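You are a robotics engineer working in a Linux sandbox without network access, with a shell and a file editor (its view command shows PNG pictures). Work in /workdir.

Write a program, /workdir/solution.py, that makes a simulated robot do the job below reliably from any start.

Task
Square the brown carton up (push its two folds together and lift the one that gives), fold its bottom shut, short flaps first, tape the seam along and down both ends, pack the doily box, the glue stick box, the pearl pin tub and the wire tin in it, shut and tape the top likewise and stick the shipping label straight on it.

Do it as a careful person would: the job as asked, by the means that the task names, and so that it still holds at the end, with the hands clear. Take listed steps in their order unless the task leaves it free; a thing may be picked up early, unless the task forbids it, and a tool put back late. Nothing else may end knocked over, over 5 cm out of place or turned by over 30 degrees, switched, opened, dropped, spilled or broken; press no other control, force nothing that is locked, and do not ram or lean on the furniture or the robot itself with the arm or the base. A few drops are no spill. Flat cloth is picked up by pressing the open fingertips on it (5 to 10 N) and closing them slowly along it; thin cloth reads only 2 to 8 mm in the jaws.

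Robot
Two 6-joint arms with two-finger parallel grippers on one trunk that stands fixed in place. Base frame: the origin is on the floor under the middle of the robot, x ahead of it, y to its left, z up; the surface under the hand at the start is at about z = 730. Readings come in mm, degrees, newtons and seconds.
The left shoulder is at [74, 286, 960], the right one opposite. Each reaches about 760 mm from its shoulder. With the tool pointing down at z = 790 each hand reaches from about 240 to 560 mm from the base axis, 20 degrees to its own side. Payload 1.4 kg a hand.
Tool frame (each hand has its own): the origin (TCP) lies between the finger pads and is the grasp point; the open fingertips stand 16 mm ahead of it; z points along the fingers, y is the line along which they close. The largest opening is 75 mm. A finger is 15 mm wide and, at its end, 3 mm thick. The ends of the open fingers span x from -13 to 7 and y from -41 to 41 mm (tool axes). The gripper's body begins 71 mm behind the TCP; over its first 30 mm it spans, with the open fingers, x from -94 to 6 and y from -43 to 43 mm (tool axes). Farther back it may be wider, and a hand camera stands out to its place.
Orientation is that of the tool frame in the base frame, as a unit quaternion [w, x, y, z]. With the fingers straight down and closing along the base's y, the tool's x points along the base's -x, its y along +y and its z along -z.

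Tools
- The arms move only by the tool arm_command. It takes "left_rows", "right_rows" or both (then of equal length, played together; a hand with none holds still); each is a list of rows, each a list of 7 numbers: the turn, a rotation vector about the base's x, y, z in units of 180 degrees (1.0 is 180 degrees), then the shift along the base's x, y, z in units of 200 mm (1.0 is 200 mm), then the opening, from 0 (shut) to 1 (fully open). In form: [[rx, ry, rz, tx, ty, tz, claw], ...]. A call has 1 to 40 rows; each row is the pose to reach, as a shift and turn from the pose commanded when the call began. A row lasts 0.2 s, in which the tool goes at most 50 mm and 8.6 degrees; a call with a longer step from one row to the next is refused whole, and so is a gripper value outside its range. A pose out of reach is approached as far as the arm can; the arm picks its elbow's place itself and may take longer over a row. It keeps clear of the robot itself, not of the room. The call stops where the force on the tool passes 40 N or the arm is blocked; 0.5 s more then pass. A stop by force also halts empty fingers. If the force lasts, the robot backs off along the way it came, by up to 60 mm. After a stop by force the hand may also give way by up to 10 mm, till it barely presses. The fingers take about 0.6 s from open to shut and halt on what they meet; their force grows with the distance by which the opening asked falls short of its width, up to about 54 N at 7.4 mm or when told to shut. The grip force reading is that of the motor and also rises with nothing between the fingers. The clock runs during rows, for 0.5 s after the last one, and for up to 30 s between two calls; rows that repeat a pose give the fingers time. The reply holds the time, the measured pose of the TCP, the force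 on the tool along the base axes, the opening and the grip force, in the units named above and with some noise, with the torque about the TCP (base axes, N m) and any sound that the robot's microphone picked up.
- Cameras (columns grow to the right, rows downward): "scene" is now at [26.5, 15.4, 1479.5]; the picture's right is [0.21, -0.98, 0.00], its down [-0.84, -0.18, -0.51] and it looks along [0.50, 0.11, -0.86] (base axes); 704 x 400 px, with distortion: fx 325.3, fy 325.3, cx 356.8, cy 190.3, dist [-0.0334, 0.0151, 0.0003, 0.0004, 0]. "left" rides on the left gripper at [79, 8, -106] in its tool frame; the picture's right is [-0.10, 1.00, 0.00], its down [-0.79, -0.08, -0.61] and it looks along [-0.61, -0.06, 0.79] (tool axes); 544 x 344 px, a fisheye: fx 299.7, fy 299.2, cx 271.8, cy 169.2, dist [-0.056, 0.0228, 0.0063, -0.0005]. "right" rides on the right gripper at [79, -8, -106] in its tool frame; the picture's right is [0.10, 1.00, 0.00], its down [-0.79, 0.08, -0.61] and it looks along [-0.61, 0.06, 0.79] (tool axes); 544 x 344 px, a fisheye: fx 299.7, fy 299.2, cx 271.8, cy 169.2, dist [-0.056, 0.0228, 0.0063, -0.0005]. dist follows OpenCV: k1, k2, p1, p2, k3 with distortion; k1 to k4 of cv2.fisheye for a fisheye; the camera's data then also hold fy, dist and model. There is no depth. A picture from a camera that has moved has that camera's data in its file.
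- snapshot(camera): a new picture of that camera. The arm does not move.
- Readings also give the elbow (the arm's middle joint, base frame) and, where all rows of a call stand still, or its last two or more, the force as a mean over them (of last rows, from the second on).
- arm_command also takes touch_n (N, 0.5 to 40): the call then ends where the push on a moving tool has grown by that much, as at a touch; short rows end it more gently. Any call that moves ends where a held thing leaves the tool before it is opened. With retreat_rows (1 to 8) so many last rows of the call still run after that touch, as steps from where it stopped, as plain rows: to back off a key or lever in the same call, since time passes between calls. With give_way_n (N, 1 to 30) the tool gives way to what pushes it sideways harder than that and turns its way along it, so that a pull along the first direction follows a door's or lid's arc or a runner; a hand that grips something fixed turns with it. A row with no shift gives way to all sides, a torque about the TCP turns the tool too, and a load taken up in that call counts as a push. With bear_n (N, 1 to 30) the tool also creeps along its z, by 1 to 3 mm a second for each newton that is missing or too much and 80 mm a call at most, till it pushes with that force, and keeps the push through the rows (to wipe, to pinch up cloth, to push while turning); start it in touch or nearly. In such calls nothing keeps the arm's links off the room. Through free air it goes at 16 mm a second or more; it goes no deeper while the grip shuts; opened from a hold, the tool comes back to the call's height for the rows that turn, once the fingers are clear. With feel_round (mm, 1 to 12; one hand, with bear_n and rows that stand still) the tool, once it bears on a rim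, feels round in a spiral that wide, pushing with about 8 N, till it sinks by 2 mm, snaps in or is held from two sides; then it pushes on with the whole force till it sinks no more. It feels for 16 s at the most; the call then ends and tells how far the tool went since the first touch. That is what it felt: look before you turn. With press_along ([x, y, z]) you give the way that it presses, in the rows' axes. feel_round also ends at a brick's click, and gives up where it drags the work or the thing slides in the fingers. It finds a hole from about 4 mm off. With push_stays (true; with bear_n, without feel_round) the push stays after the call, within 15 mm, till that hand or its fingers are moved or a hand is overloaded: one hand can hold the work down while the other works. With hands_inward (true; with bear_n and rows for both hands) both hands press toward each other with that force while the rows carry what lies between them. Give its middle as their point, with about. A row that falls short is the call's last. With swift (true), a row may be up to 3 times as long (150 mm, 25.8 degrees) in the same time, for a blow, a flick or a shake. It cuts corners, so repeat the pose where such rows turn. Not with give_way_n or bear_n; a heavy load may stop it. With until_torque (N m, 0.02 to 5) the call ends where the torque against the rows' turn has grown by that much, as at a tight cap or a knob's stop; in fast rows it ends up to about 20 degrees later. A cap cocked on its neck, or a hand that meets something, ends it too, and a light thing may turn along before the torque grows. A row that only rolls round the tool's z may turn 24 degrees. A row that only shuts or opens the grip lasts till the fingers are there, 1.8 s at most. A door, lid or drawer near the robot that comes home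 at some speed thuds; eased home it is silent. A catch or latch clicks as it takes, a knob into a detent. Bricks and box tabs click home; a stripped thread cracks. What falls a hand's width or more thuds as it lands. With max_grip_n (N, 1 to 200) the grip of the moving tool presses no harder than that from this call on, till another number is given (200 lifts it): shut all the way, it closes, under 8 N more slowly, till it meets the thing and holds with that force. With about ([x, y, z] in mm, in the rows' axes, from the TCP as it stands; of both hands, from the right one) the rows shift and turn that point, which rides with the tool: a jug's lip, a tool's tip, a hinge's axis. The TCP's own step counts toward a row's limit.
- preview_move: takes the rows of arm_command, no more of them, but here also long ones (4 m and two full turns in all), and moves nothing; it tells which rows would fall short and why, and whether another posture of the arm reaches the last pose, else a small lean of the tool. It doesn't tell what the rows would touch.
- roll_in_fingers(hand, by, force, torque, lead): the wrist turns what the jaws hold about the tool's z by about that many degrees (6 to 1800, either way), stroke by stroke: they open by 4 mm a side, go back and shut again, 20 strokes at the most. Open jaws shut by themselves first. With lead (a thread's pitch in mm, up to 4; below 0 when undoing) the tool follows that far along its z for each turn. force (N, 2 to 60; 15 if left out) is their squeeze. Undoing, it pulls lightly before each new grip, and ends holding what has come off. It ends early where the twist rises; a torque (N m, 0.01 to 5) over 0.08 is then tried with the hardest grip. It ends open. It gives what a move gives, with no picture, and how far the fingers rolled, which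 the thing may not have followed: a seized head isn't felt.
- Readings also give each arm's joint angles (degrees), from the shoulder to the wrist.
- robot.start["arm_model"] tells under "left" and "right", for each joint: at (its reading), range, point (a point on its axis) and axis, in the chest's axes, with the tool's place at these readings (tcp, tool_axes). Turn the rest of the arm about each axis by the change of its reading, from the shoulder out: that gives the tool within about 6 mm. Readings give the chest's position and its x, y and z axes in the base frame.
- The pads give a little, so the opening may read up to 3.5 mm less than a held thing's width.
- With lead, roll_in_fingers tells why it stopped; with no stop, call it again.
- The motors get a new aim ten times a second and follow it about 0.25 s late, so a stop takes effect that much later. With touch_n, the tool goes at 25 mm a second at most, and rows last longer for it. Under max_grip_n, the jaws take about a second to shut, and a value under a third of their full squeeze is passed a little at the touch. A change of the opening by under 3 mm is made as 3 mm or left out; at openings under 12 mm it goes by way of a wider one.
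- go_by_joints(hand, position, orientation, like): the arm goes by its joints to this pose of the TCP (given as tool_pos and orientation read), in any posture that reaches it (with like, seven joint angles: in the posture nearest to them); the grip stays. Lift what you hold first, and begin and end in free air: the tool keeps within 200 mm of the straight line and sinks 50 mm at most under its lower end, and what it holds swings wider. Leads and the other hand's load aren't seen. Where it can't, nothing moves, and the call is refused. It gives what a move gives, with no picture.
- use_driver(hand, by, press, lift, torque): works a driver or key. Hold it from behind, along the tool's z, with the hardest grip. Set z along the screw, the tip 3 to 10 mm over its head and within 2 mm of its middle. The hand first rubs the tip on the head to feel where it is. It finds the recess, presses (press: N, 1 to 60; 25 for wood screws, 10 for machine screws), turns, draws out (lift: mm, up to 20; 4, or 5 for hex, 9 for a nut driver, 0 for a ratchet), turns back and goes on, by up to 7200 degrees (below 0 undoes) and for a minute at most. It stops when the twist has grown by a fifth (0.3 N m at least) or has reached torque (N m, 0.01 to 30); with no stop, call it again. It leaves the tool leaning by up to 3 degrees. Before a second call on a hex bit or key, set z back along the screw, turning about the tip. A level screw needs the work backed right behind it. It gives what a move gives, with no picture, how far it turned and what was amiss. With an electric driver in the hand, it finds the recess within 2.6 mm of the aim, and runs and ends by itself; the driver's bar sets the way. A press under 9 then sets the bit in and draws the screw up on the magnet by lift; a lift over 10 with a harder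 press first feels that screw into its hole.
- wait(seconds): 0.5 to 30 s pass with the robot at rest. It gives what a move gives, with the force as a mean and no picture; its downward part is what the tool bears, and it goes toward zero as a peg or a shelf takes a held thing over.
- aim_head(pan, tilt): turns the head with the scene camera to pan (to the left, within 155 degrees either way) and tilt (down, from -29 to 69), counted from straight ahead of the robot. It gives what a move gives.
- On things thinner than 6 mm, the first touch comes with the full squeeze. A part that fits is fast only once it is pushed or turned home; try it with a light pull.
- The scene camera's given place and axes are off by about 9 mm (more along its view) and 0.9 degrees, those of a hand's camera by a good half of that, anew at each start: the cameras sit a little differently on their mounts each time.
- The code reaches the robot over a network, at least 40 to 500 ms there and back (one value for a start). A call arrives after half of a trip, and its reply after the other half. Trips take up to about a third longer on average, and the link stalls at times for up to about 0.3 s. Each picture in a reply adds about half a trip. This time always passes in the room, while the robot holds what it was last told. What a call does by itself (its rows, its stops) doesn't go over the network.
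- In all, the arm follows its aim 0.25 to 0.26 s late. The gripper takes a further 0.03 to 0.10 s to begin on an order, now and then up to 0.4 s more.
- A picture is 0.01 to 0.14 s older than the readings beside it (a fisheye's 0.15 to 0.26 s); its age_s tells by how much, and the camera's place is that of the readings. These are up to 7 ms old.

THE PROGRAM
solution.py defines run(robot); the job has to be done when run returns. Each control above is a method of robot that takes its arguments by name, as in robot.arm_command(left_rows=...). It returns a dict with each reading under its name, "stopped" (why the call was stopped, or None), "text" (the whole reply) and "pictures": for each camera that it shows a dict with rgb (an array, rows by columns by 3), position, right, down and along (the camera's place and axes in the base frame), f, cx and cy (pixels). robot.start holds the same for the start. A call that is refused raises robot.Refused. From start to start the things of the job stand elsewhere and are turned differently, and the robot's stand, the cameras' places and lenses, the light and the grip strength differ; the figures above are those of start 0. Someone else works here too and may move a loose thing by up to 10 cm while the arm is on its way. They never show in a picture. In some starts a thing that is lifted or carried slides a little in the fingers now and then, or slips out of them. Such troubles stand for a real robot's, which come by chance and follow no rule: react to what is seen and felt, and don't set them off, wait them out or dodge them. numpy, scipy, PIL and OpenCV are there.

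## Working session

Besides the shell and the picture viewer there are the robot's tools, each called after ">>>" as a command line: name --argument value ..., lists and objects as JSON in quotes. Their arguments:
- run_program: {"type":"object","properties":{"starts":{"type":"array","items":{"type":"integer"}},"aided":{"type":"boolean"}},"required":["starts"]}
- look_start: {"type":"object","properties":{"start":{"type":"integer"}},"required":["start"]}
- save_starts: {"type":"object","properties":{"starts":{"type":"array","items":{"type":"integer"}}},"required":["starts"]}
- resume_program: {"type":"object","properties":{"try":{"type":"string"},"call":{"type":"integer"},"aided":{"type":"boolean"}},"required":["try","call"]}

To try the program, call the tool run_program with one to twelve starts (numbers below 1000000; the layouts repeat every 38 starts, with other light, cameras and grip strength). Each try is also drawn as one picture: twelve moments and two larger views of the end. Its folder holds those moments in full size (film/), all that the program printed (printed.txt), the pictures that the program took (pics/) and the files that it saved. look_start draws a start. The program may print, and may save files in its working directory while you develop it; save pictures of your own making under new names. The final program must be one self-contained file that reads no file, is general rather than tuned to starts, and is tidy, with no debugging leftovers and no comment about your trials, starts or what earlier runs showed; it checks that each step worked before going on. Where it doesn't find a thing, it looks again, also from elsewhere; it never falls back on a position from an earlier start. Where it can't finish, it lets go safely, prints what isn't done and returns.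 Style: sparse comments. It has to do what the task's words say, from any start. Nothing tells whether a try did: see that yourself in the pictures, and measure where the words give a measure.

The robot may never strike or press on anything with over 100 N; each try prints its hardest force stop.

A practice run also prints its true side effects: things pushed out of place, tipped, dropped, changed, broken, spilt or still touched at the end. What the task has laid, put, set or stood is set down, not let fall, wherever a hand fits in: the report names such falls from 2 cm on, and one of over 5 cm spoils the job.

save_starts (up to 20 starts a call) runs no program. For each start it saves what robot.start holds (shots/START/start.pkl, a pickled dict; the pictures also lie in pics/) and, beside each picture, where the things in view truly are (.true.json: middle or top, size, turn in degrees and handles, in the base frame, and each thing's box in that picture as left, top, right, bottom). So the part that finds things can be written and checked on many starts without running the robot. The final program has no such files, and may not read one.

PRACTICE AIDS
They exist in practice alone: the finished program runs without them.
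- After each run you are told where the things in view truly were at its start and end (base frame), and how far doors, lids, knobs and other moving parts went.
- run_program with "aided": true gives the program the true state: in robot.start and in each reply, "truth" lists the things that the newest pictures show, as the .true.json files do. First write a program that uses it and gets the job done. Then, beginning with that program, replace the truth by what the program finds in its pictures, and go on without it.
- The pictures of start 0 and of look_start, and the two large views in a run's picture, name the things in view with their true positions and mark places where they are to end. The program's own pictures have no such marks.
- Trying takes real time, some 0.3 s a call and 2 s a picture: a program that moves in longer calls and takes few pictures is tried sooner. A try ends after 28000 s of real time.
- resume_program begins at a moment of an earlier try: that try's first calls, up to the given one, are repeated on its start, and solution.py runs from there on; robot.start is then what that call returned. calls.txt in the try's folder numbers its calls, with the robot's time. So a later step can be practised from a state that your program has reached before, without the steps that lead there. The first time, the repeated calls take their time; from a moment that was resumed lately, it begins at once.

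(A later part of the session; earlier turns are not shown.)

```bash
cd /workdir/dev; cat job.py
```

```text
from eyes import *

SIDE = {'left': -1, 'right': 1}
SQUARING = vec(380, -20, TABLE), -88.0
# Where the carton stands for its bottom, halfway through its turn, for packing and for its top.
BENCH, HALFWAY, PACKING, FINISH = (vec(x, y, TABLE) for x, y in ((400, -50), (420, -45), (355, 0), (436, -52)))
YAW = -45.0
SWING = [76, 6]
# The lines about which the carton is turned over lie nearer than its centre of mass, so that its weight helps.
FIRST_AXLE, SECOND_AXLE, WEIGHT_AXLE = 32.0, 76.0, 58.3


def fold_poses(c, yaw, gap):
    """Fingertips at the flat carton's two folds."""
    u = heading(yaw)
    return {'left': (c - u * (LENGTH / 2 + 11 + gap), down(yaw + 90, 0, -35)),
            'right': (c + u * (LENGTH / 2 + WIDTH + 11 + gap), down(yaw + 90, 0, 30))}


def clamp_poses(middle, yaw, swing, gap):
    """Fingertips on the end walls: the hands' poses and the tips' places."""
    u = heading(yaw)
    T = turn(u, swing)
    R = {'left': T @ turn(u, -50) @ down(yaw + 90, 0, -30), 'right': T @ down(yaw, -8)}
    tip = {h: middle + u * SIDE[h] * (LENGTH / 2 + BOARD + gap) for h in HANDS}
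    return {h: (tip[h] - R[h] @ corner, R[h], tip[h]) for h, corner in (('left', vec(0, -3, 16)), ('right', vec(7, 0, 16)))}


def under(poses, height):
    """Prisms under those parts of the hands that come lower than this."""
    balls = hand_balls(10)
    return np.array([(x, y, 0, 2 * r, 2 * r, r, 99) for p, R, *_ in poses
                     for (x, y, z), r in zip(p + balls[:, :3] @ R.T, balls[:, 3]) if z - r < TABLE + height + 8]).reshape(-1, 7)


def squaring_zone(c, yaw, height):
    return np.vstack([prisms(FLAT, c, yaw), under([(p + Z * 16, R) for p, R in fold_poses(c, yaw, 24).values()], height)])


def turning_zone(height):
    poses = [pose for c, up, swing in ((HALFWAY, 73.5, 82), (PACKING, AXLE, 6)) for gap in (0, 24)
             for pose in clamp_poses(c + Z * up, YAW, swing, gap).values()]
    spots = (BENCH, HALFWAY, HALFWAY - heading(YAW + 90) * 32, PACKING)
    return np.vstack([*(prisms(CARTON, c, YAW) for c in spots), under(poses, height)])


class Hands:
    def __init__(self, rig, eyes):
        self.rig, self.eyes = rig, eyes

    def press(self, h, p, R, force, at=None):
        return self.rig.kin[h].pressing(p, R, force, at)

    def touch_down(self, h, depth=45):
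        """Lowers a hand until it touches; returns the TCP's place there."""
        self.rig.shift(h, -Z * depth, step=4, touch_n=6)
        return self.rig.pose(h)[0]

    def bear(self, h, force):
        """Raises or lowers a hand that rests on something till it presses about so hard; returns by how much."""
        total = 0.0
        for _ in range(6):
            self.rig.wait(0.5)
            step = float(np.clip((self.rig.force(h)[2] - force) / 3.5, -3, 4))
            if abs(step) < 0.8:
                break
            self.rig.shift(h, Z * step)
            total += step
        return total

    def home(self, *hands):
        rig = self.rig
        paths = {}
        for h in hands or HANDS:
            p, R = rig.aim[h]
            if np.linalg.norm(p - HOME[h][0]) > 5:
                paths[h] = [rig.eased(h, p + Z * max(0, 1000 - p[2]), R), HOME[h]]
        if paths:
            rig.follow(paths, step=45, spin=8)

    def arrive(self, goals, above=55):
        self.rig.follow({h: [(*self.rig.eased(h, p + Z * above, R), jaws), (p + Z * 25, R), (p, R)]
                         for h, (p, R, jaws) in goals.items()})


class Folder(Hands):
    def slide_flat(self, c, yaw, goal, goal_yaw):
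        rig = self.rig
        R = {h: down((yaw + goal_yaw) / 4 + 45, 0, SIDE[h] * 20) for h in HANDS}
        along = {'left': -45, 'right': 185}
        u, v = axes(yaw)
        across = {h: float(np.clip((300 - (c + u * along[h])[0]) / v[0], 10, 90)) for h in HANDS}

        def spot(h, t):
            u, v = axes(yaw + (goal_yaw - yaw) * t)
            return c + (goal - c) * t + u * along[h] + v * across[h]

        rig.follow({h: [(*rig.eased(h, spot(h, 0) + Z * 150, R[h]), 0), (spot(h, 0) + Z * 48, R[h])] for h in HANDS}, step=40)
        self.eyes.expect(lying, c, yaw, 2, 20)
        z = {h: self.touch_down(h)[2] - TABLE for h in HANDS}
        paths = {h: [] for h in HANDS}
        for t in [0, 0, *np.linspace(0, 1, 14), 1]:
            for h in HANDS:
                way = spot(h, 1) - spot(h, 0)
                drag = 2.5 * min(1, t * 4) * way / max(15, np.linalg.norm(way))
                paths[h].append(self.press(h, spot(h, t) + Z * z[h], R[h], drag - Z * 5))
        rig.follow(paths)
        rig.follow({h: [(rig.pose(h)[0] + Z * dz, R[h]) for dz in (0, 30)] for h in HANDS})

    def square_up(self, c, yaw):
        """Pushes the folds together, and the one that rises over till the carton stays square."""
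        rig = self.rig
        u = heading(yaw)
        R = {h: pose[1] for h, pose in fold_poses(c, yaw, 0).items()}
        jaws = {'left': 0, 'right': 10}

        def beside(h, gap, up):
            return fold_poses(c, yaw, gap)[h][0] + Z * up

        rig.follow({h: [(*rig.eased(h, beside(h, 24, 110), R[h]), jaws[h]), (beside(h, 24, 38), R[h])] for h in HANDS}, step=40)
        self.eyes.expect(lying, c, yaw, 2)
        z = {h: self.touch_down(h)[2] - TABLE for h in HANDS}
        rig.follow({h: [self.press(h, beside(h, gap, z[h]), R[h], -u * SIDE[h] * push - Z * 2.5)
                        for gap, push in ((24, 0), (16, 2), (0, 4), (0, 7), (0, 9))] for h in HANDS}, step=6)
        a, b = (rig.pose(h)[0] for h in HANDS)
        hinge = b - WIDTH * tilted(u, Z, 2)

        def arc(plan):
            push = [f * tilted(u, Z, 0.6 * (t - 2)) for t, f in plan]
            rig.follow({'left': [self.press('left', a, R['left'], u * np.dot(f, u) - Z * 2.5) for f in push],
                        'right': [self.press('right', hinge + WIDTH * tilted(u, Z, t), R['right'], -f)
                                  for (t, _), f in zip(plan, push)]})

        arc([(2, 13), (3, 16), (5, 17), (8, 17), (12, 17), (16, 16), (20, 15), (25, 14), (30, 12), (35, 11), (40, 10)])
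        if np.dot(rig.pose('right')[0] - rig.pose('left')[0] - (b - a), u) > -15:
            raise Upset("the carton's fold didn't rise")
        arc([(t, np.interp(t, (40, 60, 90), (10, 7, 5))) for t in range(45, 91, 5)])
        hinge += u * np.dot(rig.pose('left')[0] - a, u)
        a = rig.pose('left')[0]
        rig.follow({'left': [(a - u * back + Z * up, R['left']) for back, up in ((12, 8), (35, 80), (170, 200))]})
        rig.follow({'right': [self.press('right', hinge + WIDTH * tilted(u, Z, t), R['right'], -Z * 3) for t in range(94, 135, 4)]})
        rig.wait(1)
        rig.follow({'right': [(hinge + WIDTH * tilted(u, Z, t) + 4 * tilted(u, Z, t - 90), R['right']) for t in range(130, 79, -5)]})
        rig.shift('right', Z * 60 + u * 30)

    def stand_up(self, c, yaw, skew):
        """Lifts the lying tube by its near upper flap and stands it on its far end."""
        rig = self.rig
        half = HEIGHT / 2 + FLAP - 1
        start = c + heading(yaw + 90) * half
        end = BENCH - heading(YAW + 90) * (WIDTH / 2 + BOARD)

        def hold(tilt, slack=0, lift=0, back=0):
            u, v = axes(np.interp(tilt, (30, 85), (yaw, YAW)))
            edge = start + (end - start) * np.interp(tilt, (28, 65), (0, 1)) + Z * lift
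            T = turn(u, -tilt)
            p = edge + T @ (-v * (half + HEIGHT / 2 + 42) + Z * (WIDTH + 1.5 * BOARD) - u * 15)
            z = -T @ tilted(-v, Z, slack)
            R = frame(tilted(z, u, 24), np.cross(u, z))
            return p - R[:, 2] * back, R

        p, R = hold(0, 30, 0, 75)
        rig.follow({'left': [(p + Z * 60, R, 75), (p, R)]})
        self.eyes.expect(lying, c, yaw, skew)
        rig.move('left', *hold(0, 30))
        rig.follow({'left': [(*hold(30 * k, 30 - 30 * k), 75 - 75 * k) for k in np.linspace(0, 1, 9)]}, max_grip_n=30)
        rig.grip('left', 0, 30)
        rig.follow({'left': [hold(t, 0, np.interp(t, (30, 35, 60, 90), (15, 25, 40, 50))) for t in range(30, 91, 5)]},
                   step=20, spin=5, carrying=True)
        self.touch_down('left', 70)
        rig.grip('left', 50)
        rig.shift('left', Z * 55 - heading(YAW) * 30)

    def fold(self, h, hinge, inward, posture, last, holder, long=False, twist=0.0):
        """Pushes a flap round its hinge with a fingertip; posture(tip, deg) gives the hand's pose for that."""
        rig = self.rig
        lag = 0.0
        held, was = rig.aim[holder], rig.pose(holder)[0]
        for stage in ((-15, -5, 3, 10, 16, 22, 28), (35, 45), (*range(55, last, 12), last)):
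            paths = {h: [], holder: []}
            for deg in stage:
                if long:
                    tip = inward * 49 * math.sin(math.radians(deg)) + Z * np.interp(deg, (25, 45, 60, 90), (48, 37, 27, 1))
                else:
                    tip = np.interp(deg, (0, 65, 120), (52, 51, 48)) * tilted(Z, inward, deg)
                strength = np.interp(deg, (-5, 25, 60), (0, 9, 8) if long else (0, 6, 5))
                force = strength * tilted(inward, -Z, min(deg + (0 if long else 15), 90))
                p, R, jaws = posture(hinge + tip - 2 * tilted(inward, -Z, deg), deg)
                paths[h].append((*self.press(h, p + inward * lag * np.interp(deg, (45, 90), (1, 0.3)), R, force), jaws))
                turned = turn(Z, np.interp(deg, (3, 22), (0, twist))) @ held[1]
                paths[holder].append(self.press(holder, held[0], turned, -force * [1, 1, 0], p))
            rig.follow(paths, step=12)
            lag += np.dot(p - rig.pose(h)[0] + rig.pose(holder)[0] - was, inward)
            trace('fold', h, long, deg, round(lag), rig.pose(holder)[0] - was, rig.force(h))

    def shut(self, c, yaw, skew, level):
        """Folds the four upper flaps, whose long hinges are at this level, short flaps first."""
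        rig = self.rig
        u, v = axes(yaw)
        short = {h: c + Z * (level - BOARD) + u * SIDE[h] * (LENGTH + BOARD) / 2 for h in HANDS}
        R = down(yaw + 90, 25, 6)

        def astride_end(inward, up, jaws):
            return short['right'] - u * inward + Z * up - R[:, 2] * 16 - R[:, 1] * jaws / 2, R, jaws

        # The right short flap is creased against its wall, so that it stays down by itself.
        first = {'right': astride_end(-28, 46, 70), 'left': (short['left'] + 45 * tilted(Z, -u, 6), down(yaw + skew, 20, -6), 70)}
        rig.follow({h: [(*rig.eased(h, p + Z * 70, turned), jaws)] for h, (p, turned, jaws) in first.items()}, step=40)
        self.eyes.expect(lambda *at: upright(*at, level, OPEN), c, yaw, skew)
        self.arrive(first)
        rig.grip('left', 0)
        self.fold('right', short['right'], -u, lambda tip, deg: (tip - R[:, 2] * 16 + u * 38, R, 70), 110, 'left', twist=90 - skew)
        rig.follow({'right': [astride_end(36, -32, 50), astride_end(26, -38, 34), astride_end(16, -38, 18)]}, step=6, max_grip_n=200)
        rig.wait(1.5)
        rig.follow({'right': [astride_end(*k) for k in ((26, -38, 36), (38, -28, 56), (44, -8, 70), (44, 25, 70), (30, 95, 70))]}, step=14)
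        self.arrive({'right': (c + Z * (level + 45) - v * (WIDTH + BOARD) / 2 + u * 62, down(yaw, 15), 70)})
        rig.grip('right', 0)
        rig.grip('left', 40)
        rig.rise('left', 55)

        # The left hand straddles the far long flap: one finger folds the short flap, the other will back the carton.
        def astride_side(tip, deg):
            R = down(yaw, np.interp(deg, (30, 80), (35, 12)))
            return tip - R[:, 2] * 16 - R[:, 0] * np.interp(deg, (30, 80), (-8, 4)) + v * 50, R, 62

        self.arrive({'left': astride_side(short['left'] - u * 25 + Z * 48, 0)})
        self.fold('left', short['left'], u, astride_side, 92, 'right')
        rig.grip('right', 40)
        rig.rise('right', 60)

        along = float(np.clip(np.dot(rig.pose('left')[0] - c, u), -65, -30))
        near, far = (c + Z * level + v * side * (WIDTH + BOARD) / 2 + u * along for side in (-1, 1))

        def corner(tip, deg):
            R = down(yaw, 0, 45)
            return tip - R[:, 2] * 16 - R[:, 1] * 36, R, 72

        rig.move('right', *corner(near - v * 45 + u * 80 + Z * 115, 0))
        self.arrive({'right': corner(near - v * 32 + Z * 48, 0)}, 30)
        self.fold('right', near, v, corner, 90, 'left', long=True)
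        rig.move('right', *self.press('right', *rig.pose('right'), -Z * 12 + v))
        far = far + v * np.clip(np.dot(rig.pose('left')[0] - far, v) + 29, 0, 25)
        trace('far', np.dot(far - c, v) - (WIDTH + BOARD) / 2)

        def closed(tip, deg):
            R = down(yaw, 40)
            return tip - R[:, 2] * 16 - R[:, 0] * 4 - v * 2, R, 0

        p, held = rig.pose('left')
        rig.follow({'left': [(p, held), (p + Z * 25, down(yaw, 20)), (p + Z * 55, down(yaw, 35)),
                             (far + Z * 105 + v * 10, down(yaw, 45), 62),
                             closed(far + v * 38 + Z * 90, 0), closed(far + v * 34 + Z * 48, 0)]}, step=20)
        self.fold('left', far, -v, closed, 90, 'right', long=True)
        rig.wait(2)
        rig.follow({'left': [closed(far - v * back + Z * up, 0) for back, up in ((40, 25), (20, 55), (-10, 120))],
                    'right': [corner(near + v * back + Z * up, 0) for back, up in ((40, 25), (20, 55), (-10, 120))]}, step=14)

    def carry(self, start, yaw, goal, swing=(35, 35), lift=lambda t: 0.0, check=lambda: None):
        """Clamps the end walls between both hands, along the axis through start, and brings that to the goal."""
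        rig = self.rig

        def clamp(t, gap=0.0, push=0.0, up=0.0):
            way = yaw + (YAW - yaw) * t
            poses = clamp_poses(start + (goal - start) * t + Z * up, way, np.interp(t, (0, 1), swing), gap)
            return {h: (*self.press(h, p, R, -heading(way) * SIDE[h] * push, tip), 0) for h, (p, R, tip) in poses.items()}

        def go(*poses, **options):
            rig.follow({h: [p[h] for p in poses] for h in HANDS}, **options)

        def clear(t, up):
            return {h: (*rig.eased(h, *pose[:2]), pose[2]) for h, pose in clamp(t, 26, 0, up).items()}

        go(clear(0, 170), step=40)
        check()
        go(clear(0, 70), clamp(0, 18), step=35)
        go(clamp(0, 0, 2.5), clamp(0, 0, 8), step=6)
        go(*(clamp(t, 0, 8, lift(t)) for t in np.linspace(0, 1, 13)), step=14, spin=5)
        if lift(1):
            go(clamp(1, 0, 6), clamp(1, 0, 4, -6), step=5)
        go(clamp(1), clamp(1, 20), step=8)
        go(clear(1, 70), clear(1, 170), step=35)

    def tip(self, axis, yaw, goal, below, beyond, check):
        """A quarter turn away from the robot. The carton reaches so far below the axis and beyond it."""
        def lift(t):
            return 14 + np.dot(tilted(X, Y, 90 * t)[:2], (below, beyond)) - below - (beyond - below) * t
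        self.carry(axis + Z * below, yaw, goal + Z * beyond, SWING, lift, check)
```

```bash
cd /workdir/dev; cat tape.py pack.py
```

```text
from job import *

# In the gun's frame, whose origin is its middle at the handle's height.
ROLLER, ROLL, GUN_CENTRE = vec(140.5, -49.5, 0), vec(36.5, 10, 0), vec(20, -5, 0)
FRONT_GRIP, BACK_GRIP = (vec(-60, -17, 1), down(0, 25)), (vec(-50, -17, 2), down(180, -20))
HANDLE, GUN_WEIGHT = 29.0, 4.3


def gun_grip(gun, grip):
    """The right hand's pose on the gun, which lies at this place."""
    T = turn(Z, gun[1])
    return gun[0] + Z * HANDLE + T @ grip[0], T @ grip[1]


class Taper(Hands):
    hold = None  # the tool's pose in the gun's frame while the gun is in the hand

    def parking(self):
        """A place near the gun's own where the wrist can take it from either end."""
        eyes, kin = self.eyes, self.rig.kin['right']
        c, yaw = eyes.places[GUN]
        avoid = np.vstack([turning_zone(58), eyes.blocks(GUN, CARTON, FLAT, *SIZE)])
        items = [footprint(prisms(name, *eyes.places[name])) for name in SIZE]
        inside = room_in(eyes.extent)
        spots = []
        for way in (64, 72, 56):
            for x in range(-80, 161, 20):
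                for y in range(-120, 61, 20):
                    roll = c + turn(Z, yaw) @ ROLL + vec(x, y, 0)
                    park = roll - turn(Z, way) @ ROLL, way
                    body = prisms(GUN, *park)
                    if inside[cells(roll)] > 48 and gaps(footprint(body), avoid).min() > 14:
                        spots.append((math.hypot(x, y) + abs(way - 64) * 2 + 70 * sum(gaps(p, body).min() < 18 for p in items), park))
        for _, park in sorted(spots, key=lambda s: s[0]):
            poses = [(p + Z * up, R) for p, R in (gun_grip(park, FRONT_GRIP), gun_grip(park, BACK_GRIP)) for up in (0, 80, 150)]
            if min(kin.margin(*pose) for pose in poses) > 7:
                return park
        raise Stuck('there is no room to turn the tape gun round')

    def take_gun(self, grip):
        rig, eyes = self.rig, self.eyes
        p, R = gun_grip(eyes.places[GUN], grip)
        rig.follow({'right': [(*rig.eased('right', p + Z * 150, R, 6), 70), (p + Z * 55, R)]}, step=45, spin=8)
        c, yaw = gun = eyes.confirm('right', GUN)
        p, R = gun_grip(gun, grip)
        rig.move('right', p + rig.lag('right') * [1, 1, 0], R, 55, step=5, touch_n=15)
        if rig.pose('right')[0][2] > p[2] + 8:
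            raise Upset("the hand met something over the gun's handle")
        p, R = rig.pose('right')
        rig.grip('right', 0)
        if not 12 < rig.opening('right') < 30:
            raise Upset("the gun's handle isn't in the fingers")
        p, R = rig.pose('right')
        T = turn(Z, bearing(R[:, 1]) - bearing(grip[1][:, 1]))
        at = T.T @ (p - c - Z * HANDLE)
        self.hold = vec(at[0], grip[0][1], at[2]), T.T @ R
        rig.kin['right'].load = GUN_WEIGHT, self.hold[1].T @ (GUN_CENTRE - self.hold[0])
        rig.move('right', p + Z * 70, R, step=15, carrying=True)

    def lay_gun(self, gun):
        rig = self.rig
        p, R = gun_grip(gun, self.hold)
        rig.move('right', p + Z * 70, R, carrying=True)
        rig.move('right', p + Z * 22, step=15, carrying=True)
        p = p + rig.lag('right') * [1, 1, 0]
        rig.move('right', p, step=5, touch_n=15)
        self.let_go()
        self.eyes.places[GUN] = gun

    def let_go(self):
        rig = self.rig
        self.hold = None
        rig.kin['right'].load = 0.0, 0 * Z
        rig.move('right', *rig.pose('right'))
        rig.grip('right', 55)
        rig.rise('right', 90, step=20)

    def tape(self, c, yaw, level):
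        """Runs the gun up the right wall, along the seam and down the left wall, while the left hand holds the carton."""
        rig = self.rig
        u, v = axes(yaw)
        top = c + Z * (level + BOARD / 2)
        end = LENGTH / 2 + BOARD + 13

        def gun(along, up, tilt, force=0 * Z):
            x = -tilted(Z, -u, tilt)
            G = np.column_stack([x, cross(-v, x), -v])
            at = top + u * along + Z * up
            return self.press('right', at + G @ (self.hold[0] - ROLLER), G @ self.hold[1], force, at)

        def across(up, force=0 * Z):
            R, tip = down(yaw, 42), top - u * 65 + Z * up
            return *self.press('left', tip - R[:, 2] * 16 - R[:, 0] * 7, R, force, tip), 56

        def beside(up, force=0 * Z):
            R, tip = down(yaw, 32, -40), top - u * 55 + v * 58 + Z * up
            return *self.press('left', tip - R[:, 2] * 16, R, force, tip), 0

        def draw(holder, *way):
            rig.follow({'right': [gun(*w) for w in way],
                        'left': [holder(rest, -Z * 14 - 0.8 * u * np.dot(w[3], u)) for w in way]}, step=7, carrying=True)

        rig.shift('right', Z * 70, carrying=True)
        rig.follow({'left': [across(130)]}, step=40)
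        self.eyes.expect(lambda *at: upright(*at, level, SPRUNG), c, yaw, 90)
        rig.follow({'left': [across(60)]}, step=40)
        rig.follow({'left': [across(up, -Z * f) for up, f in ((35, 2), (15, 10), (9, 14))]}, step=8)
        rest = 9 + self.bear('left', 20)
        rig.follow({'right': [gun(end + 70, 60, -5), gun(end + 35, -55, -10)]}, carrying=True)
        draw(across, (end + 12, -55, -10, 0 * Z), (end, -55, -10, -u * 6))
        draw(across, (end, -15, -10, -u * 6), (end, -5, -8, -u * 2), (end - 2, 8, -3, 0 * Z), (end - 10, 18, 3, 0 * Z), (end - 24, 18, 8, 0 * Z))
        draw(across, (end - 26, 13, 10, -Z * 6), (15, 13, 10, -Z * 6))
        p, R = across(50)[:2]
        rig.follow({'left': [across(0), across(25), (p - u * 30 + v * 30, R), beside(45)]}, step=14)
        rig.follow({'left': [beside(12), beside(7, -Z * 14)]}, step=8)
        rest = 7 + self.bear('left', 16)
        draw(beside, (-50, 13, 22, -Z * 6), (-85, 13, 32, -Z * 6))
        draw(beside, (-96, 13, 38, -Z * 2), (-end, 12, 45, 0 * Z), (-end - 8, -2, 51, 0 * Z), (-end - 6, -14, 54, 0 * Z))
        draw(beside, (-end, -14, 54, u * 5))
        draw(beside, (-end, -55, 54, u * 5))
        # Tilting the gun back brings its blade onto the tape.
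        for tilt in (48, 42, 36, 30):
            draw(beside, (-end, -55, tilt, u * 4))
        draw(beside, (-end - 25, -55, 30, 0 * Z))
        rig.follow({'left': [beside(0), beside(40), (beside(70)[0] + v * 90, beside(70)[1]), HOME['left']]})
        rig.follow({'right': [gun(-end - 25, 40, 20), gun(0, 70, 10), gun(200, 70, 0)]}, carrying=True)

    def taped(self, c, yaw, level):
        """The shares of the seam and of the lanes down the left and the right wall that show tape."""
        rig, eyes = self.rig, self.eyes
        T = turn(Z, yaw)
        end = LENGTH / 2 + BOARD

        def shown(view, lane):
            right, _, area = view.inside('tape', c + lane @ T.T)
            return right / area

        view = eyes.look()
        shares = [shown(view, block(0, 0, 190, 20, level + 2, level + 2))]
        for h in HANDS:
            rig.follow({h: [(c + T @ vec(SIDE[h] * (end + 85), -10 - 20 * SIDE[h], level + 35), down(yaw + 45 + 55 * SIDE[h], 15), 75)]}, step=45, spin=8)
            shares.append(shown(eyes.view(h), block(SIDE[h] * end, 0, 0, 20, level - 40, level - 6)))
            self.home(h)
        return shares
from tape import *

HAND_FOR = {DOILIES: 'left', GLUE: 'left', TUB: 'right', TIN: 'right'}
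# In the carton: the middle along and across, the height of the bed, and the hand's pitch and roll.
BED = {GLUE: (-22, 37, FLOOR, -3, 18), DOILIES: (-30, -20, FLOOR, -3, -8),
       TIN: (-62, -16, FLOOR + 32, -4, -3), TUB: (-4, -16, FLOOR + 32, -2, -3)}
OFF_CENTRE = {GLUE: 17, DOILIES: 25, TUB: 0, TIN: 0}
GRIP_HEIGHT = {GLUE: 23, DOILIES: 30, TUB: 29, TIN: 24}
UPRIGHT, ANY_PITCH = (-3, 2, 7), (-25, -15, -3, *range(5, 51, 5), 53, 56, 58)


def wide(name):
    return min(75, SIZE[name][1] + 22)


class Packer(Hands):
    held = None  # the item in a hand: its name, and its middle and axes in the tool's frame

    def grasps(self, name, c, yaw, pitches):
        """The hand's poses for taking an item at this place, the best first."""
        kin = self.rig.kin[HAND_FOR[name]]
        blocks = self.eyes.blocks(name)
        ahead = bearing(c - kin.base)
        found = []
        for way in ahead + np.arange(-90, 91, 15) if name in ROUND else (yaw, yaw + 180):
            for pitch in pitches:
                R = down(way, pitch)
                short = np.interp(pitch, (15, 16, 45, 58), (-OFF_CENTRE[name], 0, 6, 22))
                p = c - heading(way) * short + Z * max(GRIP_HEIGHT[name], pitch - 28)
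                margin = kin.margin(p, R)
                if margin > 5 and kin.margin(p + Z * 45 + heading(ahead) * 3, R) > 2:
                    room = min(clearance(p + Z * up, R, wide(name), blocks) for up in (0, 45))
                    if room > 3:
                        found.append((min(margin, 18) + 2 * min(room, 14) - abs(pitch + 3) / 2 - abs(wrap(way - ahead)) / 30, p, R))
        return [g[1:] for g in sorted(found, key=lambda g: -g[0])]

    def take(self, name, p, R):
        rig, h = self.rig, HAND_FOR[name]
        c, yaw = self.eyes.places[name]
        high = Z * max(170, self.eyes.blocks(POSTER)[:, 6].max() + 20)
        rig.follow({h: [(*rig.eased(h, p + high, R), 75), rig.eased(h, p + Z * 90, R, 6), (p + Z * 45, R)]}, step=40, spin=8)
        seen, turned = self.eyes.confirm(h, name, np.interp(-R[2, 2], (0.6, 0.9), (0.3, 0.75)))
        T = turn(Z, 0 if name in ROUND else turned - yaw)
        p, R = seen + T @ (p - c), T @ R
        p = p + rig.lag(h) * [1, 1, 0]
        rig.follow({h: [(p + Z * 35, R, wide(name)), (p, R)]}, step=5, touch_n=12)
        if rig.pose(h)[0][2] > p[2] + 7:
            raise Upset(f'the hand met something over the {name}')
        rig.grip(h, 0, 18)
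        if not -8 < rig.opening(h) - SIZE[name][1] < 4:
            raise Upset(f"the {name} isn't in the fingers")
        p, R = rig.pose(h)
        self.eyes.places[name] = seen, bearing(R[:, 1]) - 90
        self.held = name, R.T @ (seen + Z * SIZE[name][2] / 2 - p) * [1, 0, 1], R.T @ turn(Z, self.eyes.places[name][1])
        rig.move(h, p + Z * 25, R, step=12, carrying=True)

    def holding(self, c, yaw):
        """The hand's pose with the held item standing at this place."""
        name, middle, frame_in_hand = self.held
        R = turn(Z, yaw) @ frame_in_hand.T
        return c + Z * SIZE[name][2] / 2 - R @ middle, R

    def headroom(self, goal):
        """The least height at which the held item gets to a pose of the hand, or None."""
        name, middle, frame_in_hand = self.held
        h = HAND_FOR[name]
        blocks = self.eyes.blocks(name)
        base = block(0, 0, *SIZE[name][:2], *[-SIZE[name][2] / 2] * 2) @ frame_in_hand.T + middle
        start = self.rig.aim[h][0] - Z * 25, self.rig.aim[h][1]
        for up in (25, 50, 75, 95):
            way = [(p + Z * up, R) for p, R in (blend(start, goal, t) for t in np.linspace(0, 1, 9))]
            if all(self.rig.kin[h].margin(p, R) > 1 and clearance(p, R, SIZE[name][1], blocks) > 3
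                   and gaps(p + base @ R.T, blocks).min() > 6 for p, R in way):
                return up
        return None

    def spot(self, room):
        """A place for the held item, where room gives the free width of the table: (c, yaw, height on the way)."""
        name = self.held[0]
        kin, blocks = self.rig.kin[HAND_FOR[name]], self.eyes.blocks(name)
        here, spots = self.eyes.places[name][0], []
        for c in GRID[::4, ::4][room[::4, ::4] > SIZE[name][1] / 2 + 10]:
            reach = np.linalg.norm((c - kin.base)[:2])
            for aside in (0, -30, 30, -60, 60) if 230 < reach < 660 else ():
                yaw = bearing(c - kin.base) + aside
                free = room[cells(footprint(prisms(name, c, yaw), 30))].min()
                if free > 8:
                    spots.append((np.linalg.norm(c - here) / 5 + 2 * max(0, reach - 500) + 2 * max(0, 290 - c[0])
                                  + 2 * max(0, 32 - free) + abs(aside) / 4, c, yaw))
        usable = []
        for _, c, yaw in sorted(spots, key=lambda s: s[0])[:400]:
            p, R = self.holding(c, yaw)
            if kin.margin(p, R) > 6 and clearance(p, R, wide(name), blocks) > 5 and (up := self.headroom((p, R))):
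                usable.append((c, yaw, up))
                if self.grasps(name, c, yaw, UPRIGHT):
                    return usable[-1]
                if len(usable) > 8:
                    break
        return usable[0] if usable else None

    def set_down(self, c, yaw, up):
        rig, name = self.rig, self.held[0]
        h = HAND_FOR[name]
        p, R = self.holding(c, yaw)
        rig.follow({h: [(rig.aim[h][0] + Z * (up - 25), rig.aim[h][1]), (p + Z * up, R), (p + Z * 15, R)]}, step=25, carrying=True)
        rig.move(h, p - Z * 3, step=4, touch_n=6)
        rig.grip(h, wide(name))
        self.held = None
        self.eyes.places[name] = c, yaw
        rig.rise(h, 120)

    def relocate(self, name, avoid):
        """Moves an item to bare table outside these prisms, and if it can, to where it can be taken from straight above."""
        eyes = self.eyes
        eyes.survey([name])
        c, yaw = eyes.places[name]
        own = gaps(GRID, prisms(name, c, yaw)) < 32
        room = room_in((eyes.bare | own & eyes.extent) & (gaps(GRID, np.vstack([avoid, eyes.blocks(name)])) > 10))
        ways = self.grasps(name, c, yaw, ANY_PITCH)
        if not ways:
            raise Stuck(f"the {name} can't be reached")
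        self.take(name, *ways[0])
        spot = self.spot(room)
        self.set_down(*spot or (*eyes.places[name], 25))
        self.home(HAND_FOR[name])
        if not spot:
            raise Upset(f'there is no room for the {name}')

    def stow(self, c, yaw, check):
        """Lowers the held item into the open carton."""
        rig = self.rig
        name, middle, frame_in_hand = self.held
        h = HAND_FOR[name]
        u, v = axes(yaw)
        along, across, bed, pitch, roll = BED[name]
        R = turn(u, roll) @ down(yaw, pitch)
        low = np.abs((R @ frame_in_hand)[2]) @ vec(*SIZE[name]) / 2
        p = c + u * along + v * across + Z * (bed + low) - R @ middle

        def over(height):
            aside = v * across * np.interp(height, (0, 20, 130), (0, -0.1, -0.9))
            lean = turn(u, roll * np.interp(height, (35, 130), (1, 0)))
            return rig.eased(h, p + Z * height + aside, lean @ down(yaw, pitch * np.interp(height, (45, 100), (1, 0))), 6)

        top = 190 - bed
        rig.follow({h: [rig.eased(h, rig.aim[h][0] * [1, 1, 0] + Z * (p[2] + top + 10), rig.aim[h][1]), over(top)]}, carrying=True)
        check()
        rig.follow({h: [over(height) for height in (150, 130, 100, 70, 45)]}, step=14, carrying=True)
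        p = p + rig.lag(h) * [0.7, 0.7, 0]
        rig.follow({h: [over(height) for height in (25, 12, -4)]}, step=5, touch_n=8)
        if rig.pose(h)[0][2] > p[2] + 14:
            rig.follow({h: [over(height) for height in (45, 70, 100, 130, top)]}, step=20, carrying=True)
            raise Upset(f'the {name} caught on something in the carton')
        rig.grip(h, SIZE[name][1] + 8)
        self.held = None
        rig.follow({h: [over(height) for height in (20, 45, 70, 100, 130, top)]}, step=20)

    def packed(self, name, c, yaw):
        """Whether the hand's camera shows the item in the carton."""
        rig, h = self.rig, HAND_FOR[name]
        rig.move(h, *rig.eased(h, c + Z * 215 + heading(yaw) * 45, down(yaw, -15), 6), 75, step=40)
        view = self.eyes.view(h)
        inside = c + block(0, 0, LENGTH, WIDTH, FLOOR, SHORT_HEIGHT) @ turn(Z, yaw).T
        colour, pts = PARTS[name][0]
        return view.inside(colour, inside)[0] > 0.15 * view.inside(colour, c + pts)[2]


class Labeller(Hands):
    def pinch(self, centre, way, pitch):
        """The left hand's pose, jaws above each other, on the near end of a label that points this way."""
        u, v = axes(way)
        R = down(way + 40, pitch) @ turn(Z, 90)
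        return centre - u * 44 - v * 15 - R[:, 2] * 13, R

    def take_label(self):
        """Returns the hand's pitch, and its pose in the label's frame."""
        rig, eyes = self.rig, self.eyes
        c, yaw = eyes.places[LABEL]
        pitch = max(range(64, 50, -3), key=lambda pitch: min(rig.kin['left'].margin(*self.pinch(c + Z * 75, yaw + 90, pitch)), 8))
        p, R = self.pinch(c + Z * 75, yaw + 90, pitch)
        ahead = heading(yaw + 130)
        rig.follow({'left': [(*rig.eased('left', p - ahead * 70 + Z * 90, R), 50), (p - ahead * 50 + Z * 20, R)]}, step=40, spin=8)
        c, yaw = eyes.confirm('left', LABEL, 0.4)
        p, R = self.pinch(c + Z * 75, yaw + 90, pitch)
        rig.move('left', p - ahead * 25 + Z * 5, R, 26, step=8)
        rig.move('left', p + rig.lag('left'), step=5, touch_n=10)
        rig.grip('left', 0)
        u, T = heading(yaw + 90), turn(Z, yaw + 90)
        p, R = rig.pose('left')
        hold = T.T @ (p - c - Z * 75) * [1, 1, 0] + Z * 13 * math.cos(math.radians(pitch)), T.T @ R
        rig.follow({'left': [(p + Z * up - u * back, R) for up, back in ((8, 20), (28, 60), (110, 70))]}, step=8)
        return hold

    def lay_label(self, c, yaw, hold):
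        """Lays the held label on the carton's top, far end first, and pins it with the right hand."""
        rig = self.rig
        u, v = axes(yaw)
        T = turn(Z, yaw)
        middle = c - v * 22 + Z * (LOW + BOARD / 2)
        p, R = middle + T @ hold[0] + Z * 7 - u * 10 - v * 4, T @ hold[1]
        upright_hand = down(yaw + 90, 12, 12)

        def finger(along, across, up, force=0):
            tip = middle + u * along + v * across + Z * up
            return *self.press('right', tip - upright_hand[:, 2] * 16, upright_hand, -Z * force, tip), 0

        rig.follow({'left': [rig.eased('left', p + Z * 125 + u * 20, R, 6), (p + Z * 80 + u * 20, R)]}, step=25)
        rig.follow({'left': [(p + Z * up + u * ahead, R) for up, ahead in ((60, 14), (40, 8), (20, 2), (2, 0))]}, step=8)
        rig.follow({'right': [finger(60, -20, 110), finger(28, 0, 25)]}, step=40)
        rig.move('right', *finger(28, 0, 4, 5), step=6)
        self.bear('right', 8)
        back = -heading(yaw + 40)
        rig.follow({'left': [(p + Z * 5, R, 12)] * 2})
        rig.follow({'left': [(p + back * away + Z * up, R) for away, up in ((15, 6), (40, 8), (70, 50))]}, step=6)

        def holder(up, force=0):
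            R, tip = down(yaw, 32, -40), middle - u * 80 + v * 75 + Z * up
            return *self.press('left', tip - R[:, 2] * 16, R, -Z * force, tip), 0

        rig.follow({'left': [(p + back * 60 + v * 90 + Z * 90, R), holder(70), holder(15)]})
        rig.move('left', *holder(6, 12), step=6)
        self.bear('left', 12)
        level = np.dot(rig.pose('right')[0] + upright_hand[:, 2] * 16 - middle, Z)
        path = []
        for across in (0, -15, 15, -30, 30):
            for along in (52, -52):
                path += [finger(0, across, level + 8), finger(0, across, level, 5), finger(along, across, level, 5),
                         finger(along, across, level + 8)]
        rig.follow({'right': [finger(28, 0, level + 8), *path, finger(0, 0, 50)]}, step=14)
        rig.follow({'left': [holder(40)]})

    def label_seen(self, c, yaw):
        """The label on the carton's top: its turn against the carton and the share of it that is seen."""
        view = self.eyes.look()

        def model(x):
            return [('paper', c + (block(0, 0, 114, 76, 0, 0) @ turn(Z, x[2]).T + vec(*x[:2], LOW + 3)) @ turn(Z, yaw).T)]

        x = view.match(model, [(0, -22, 0)], (8, 8, 5))
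        right, _, area = view.cover(model(x))
        return x[2], right / area
```

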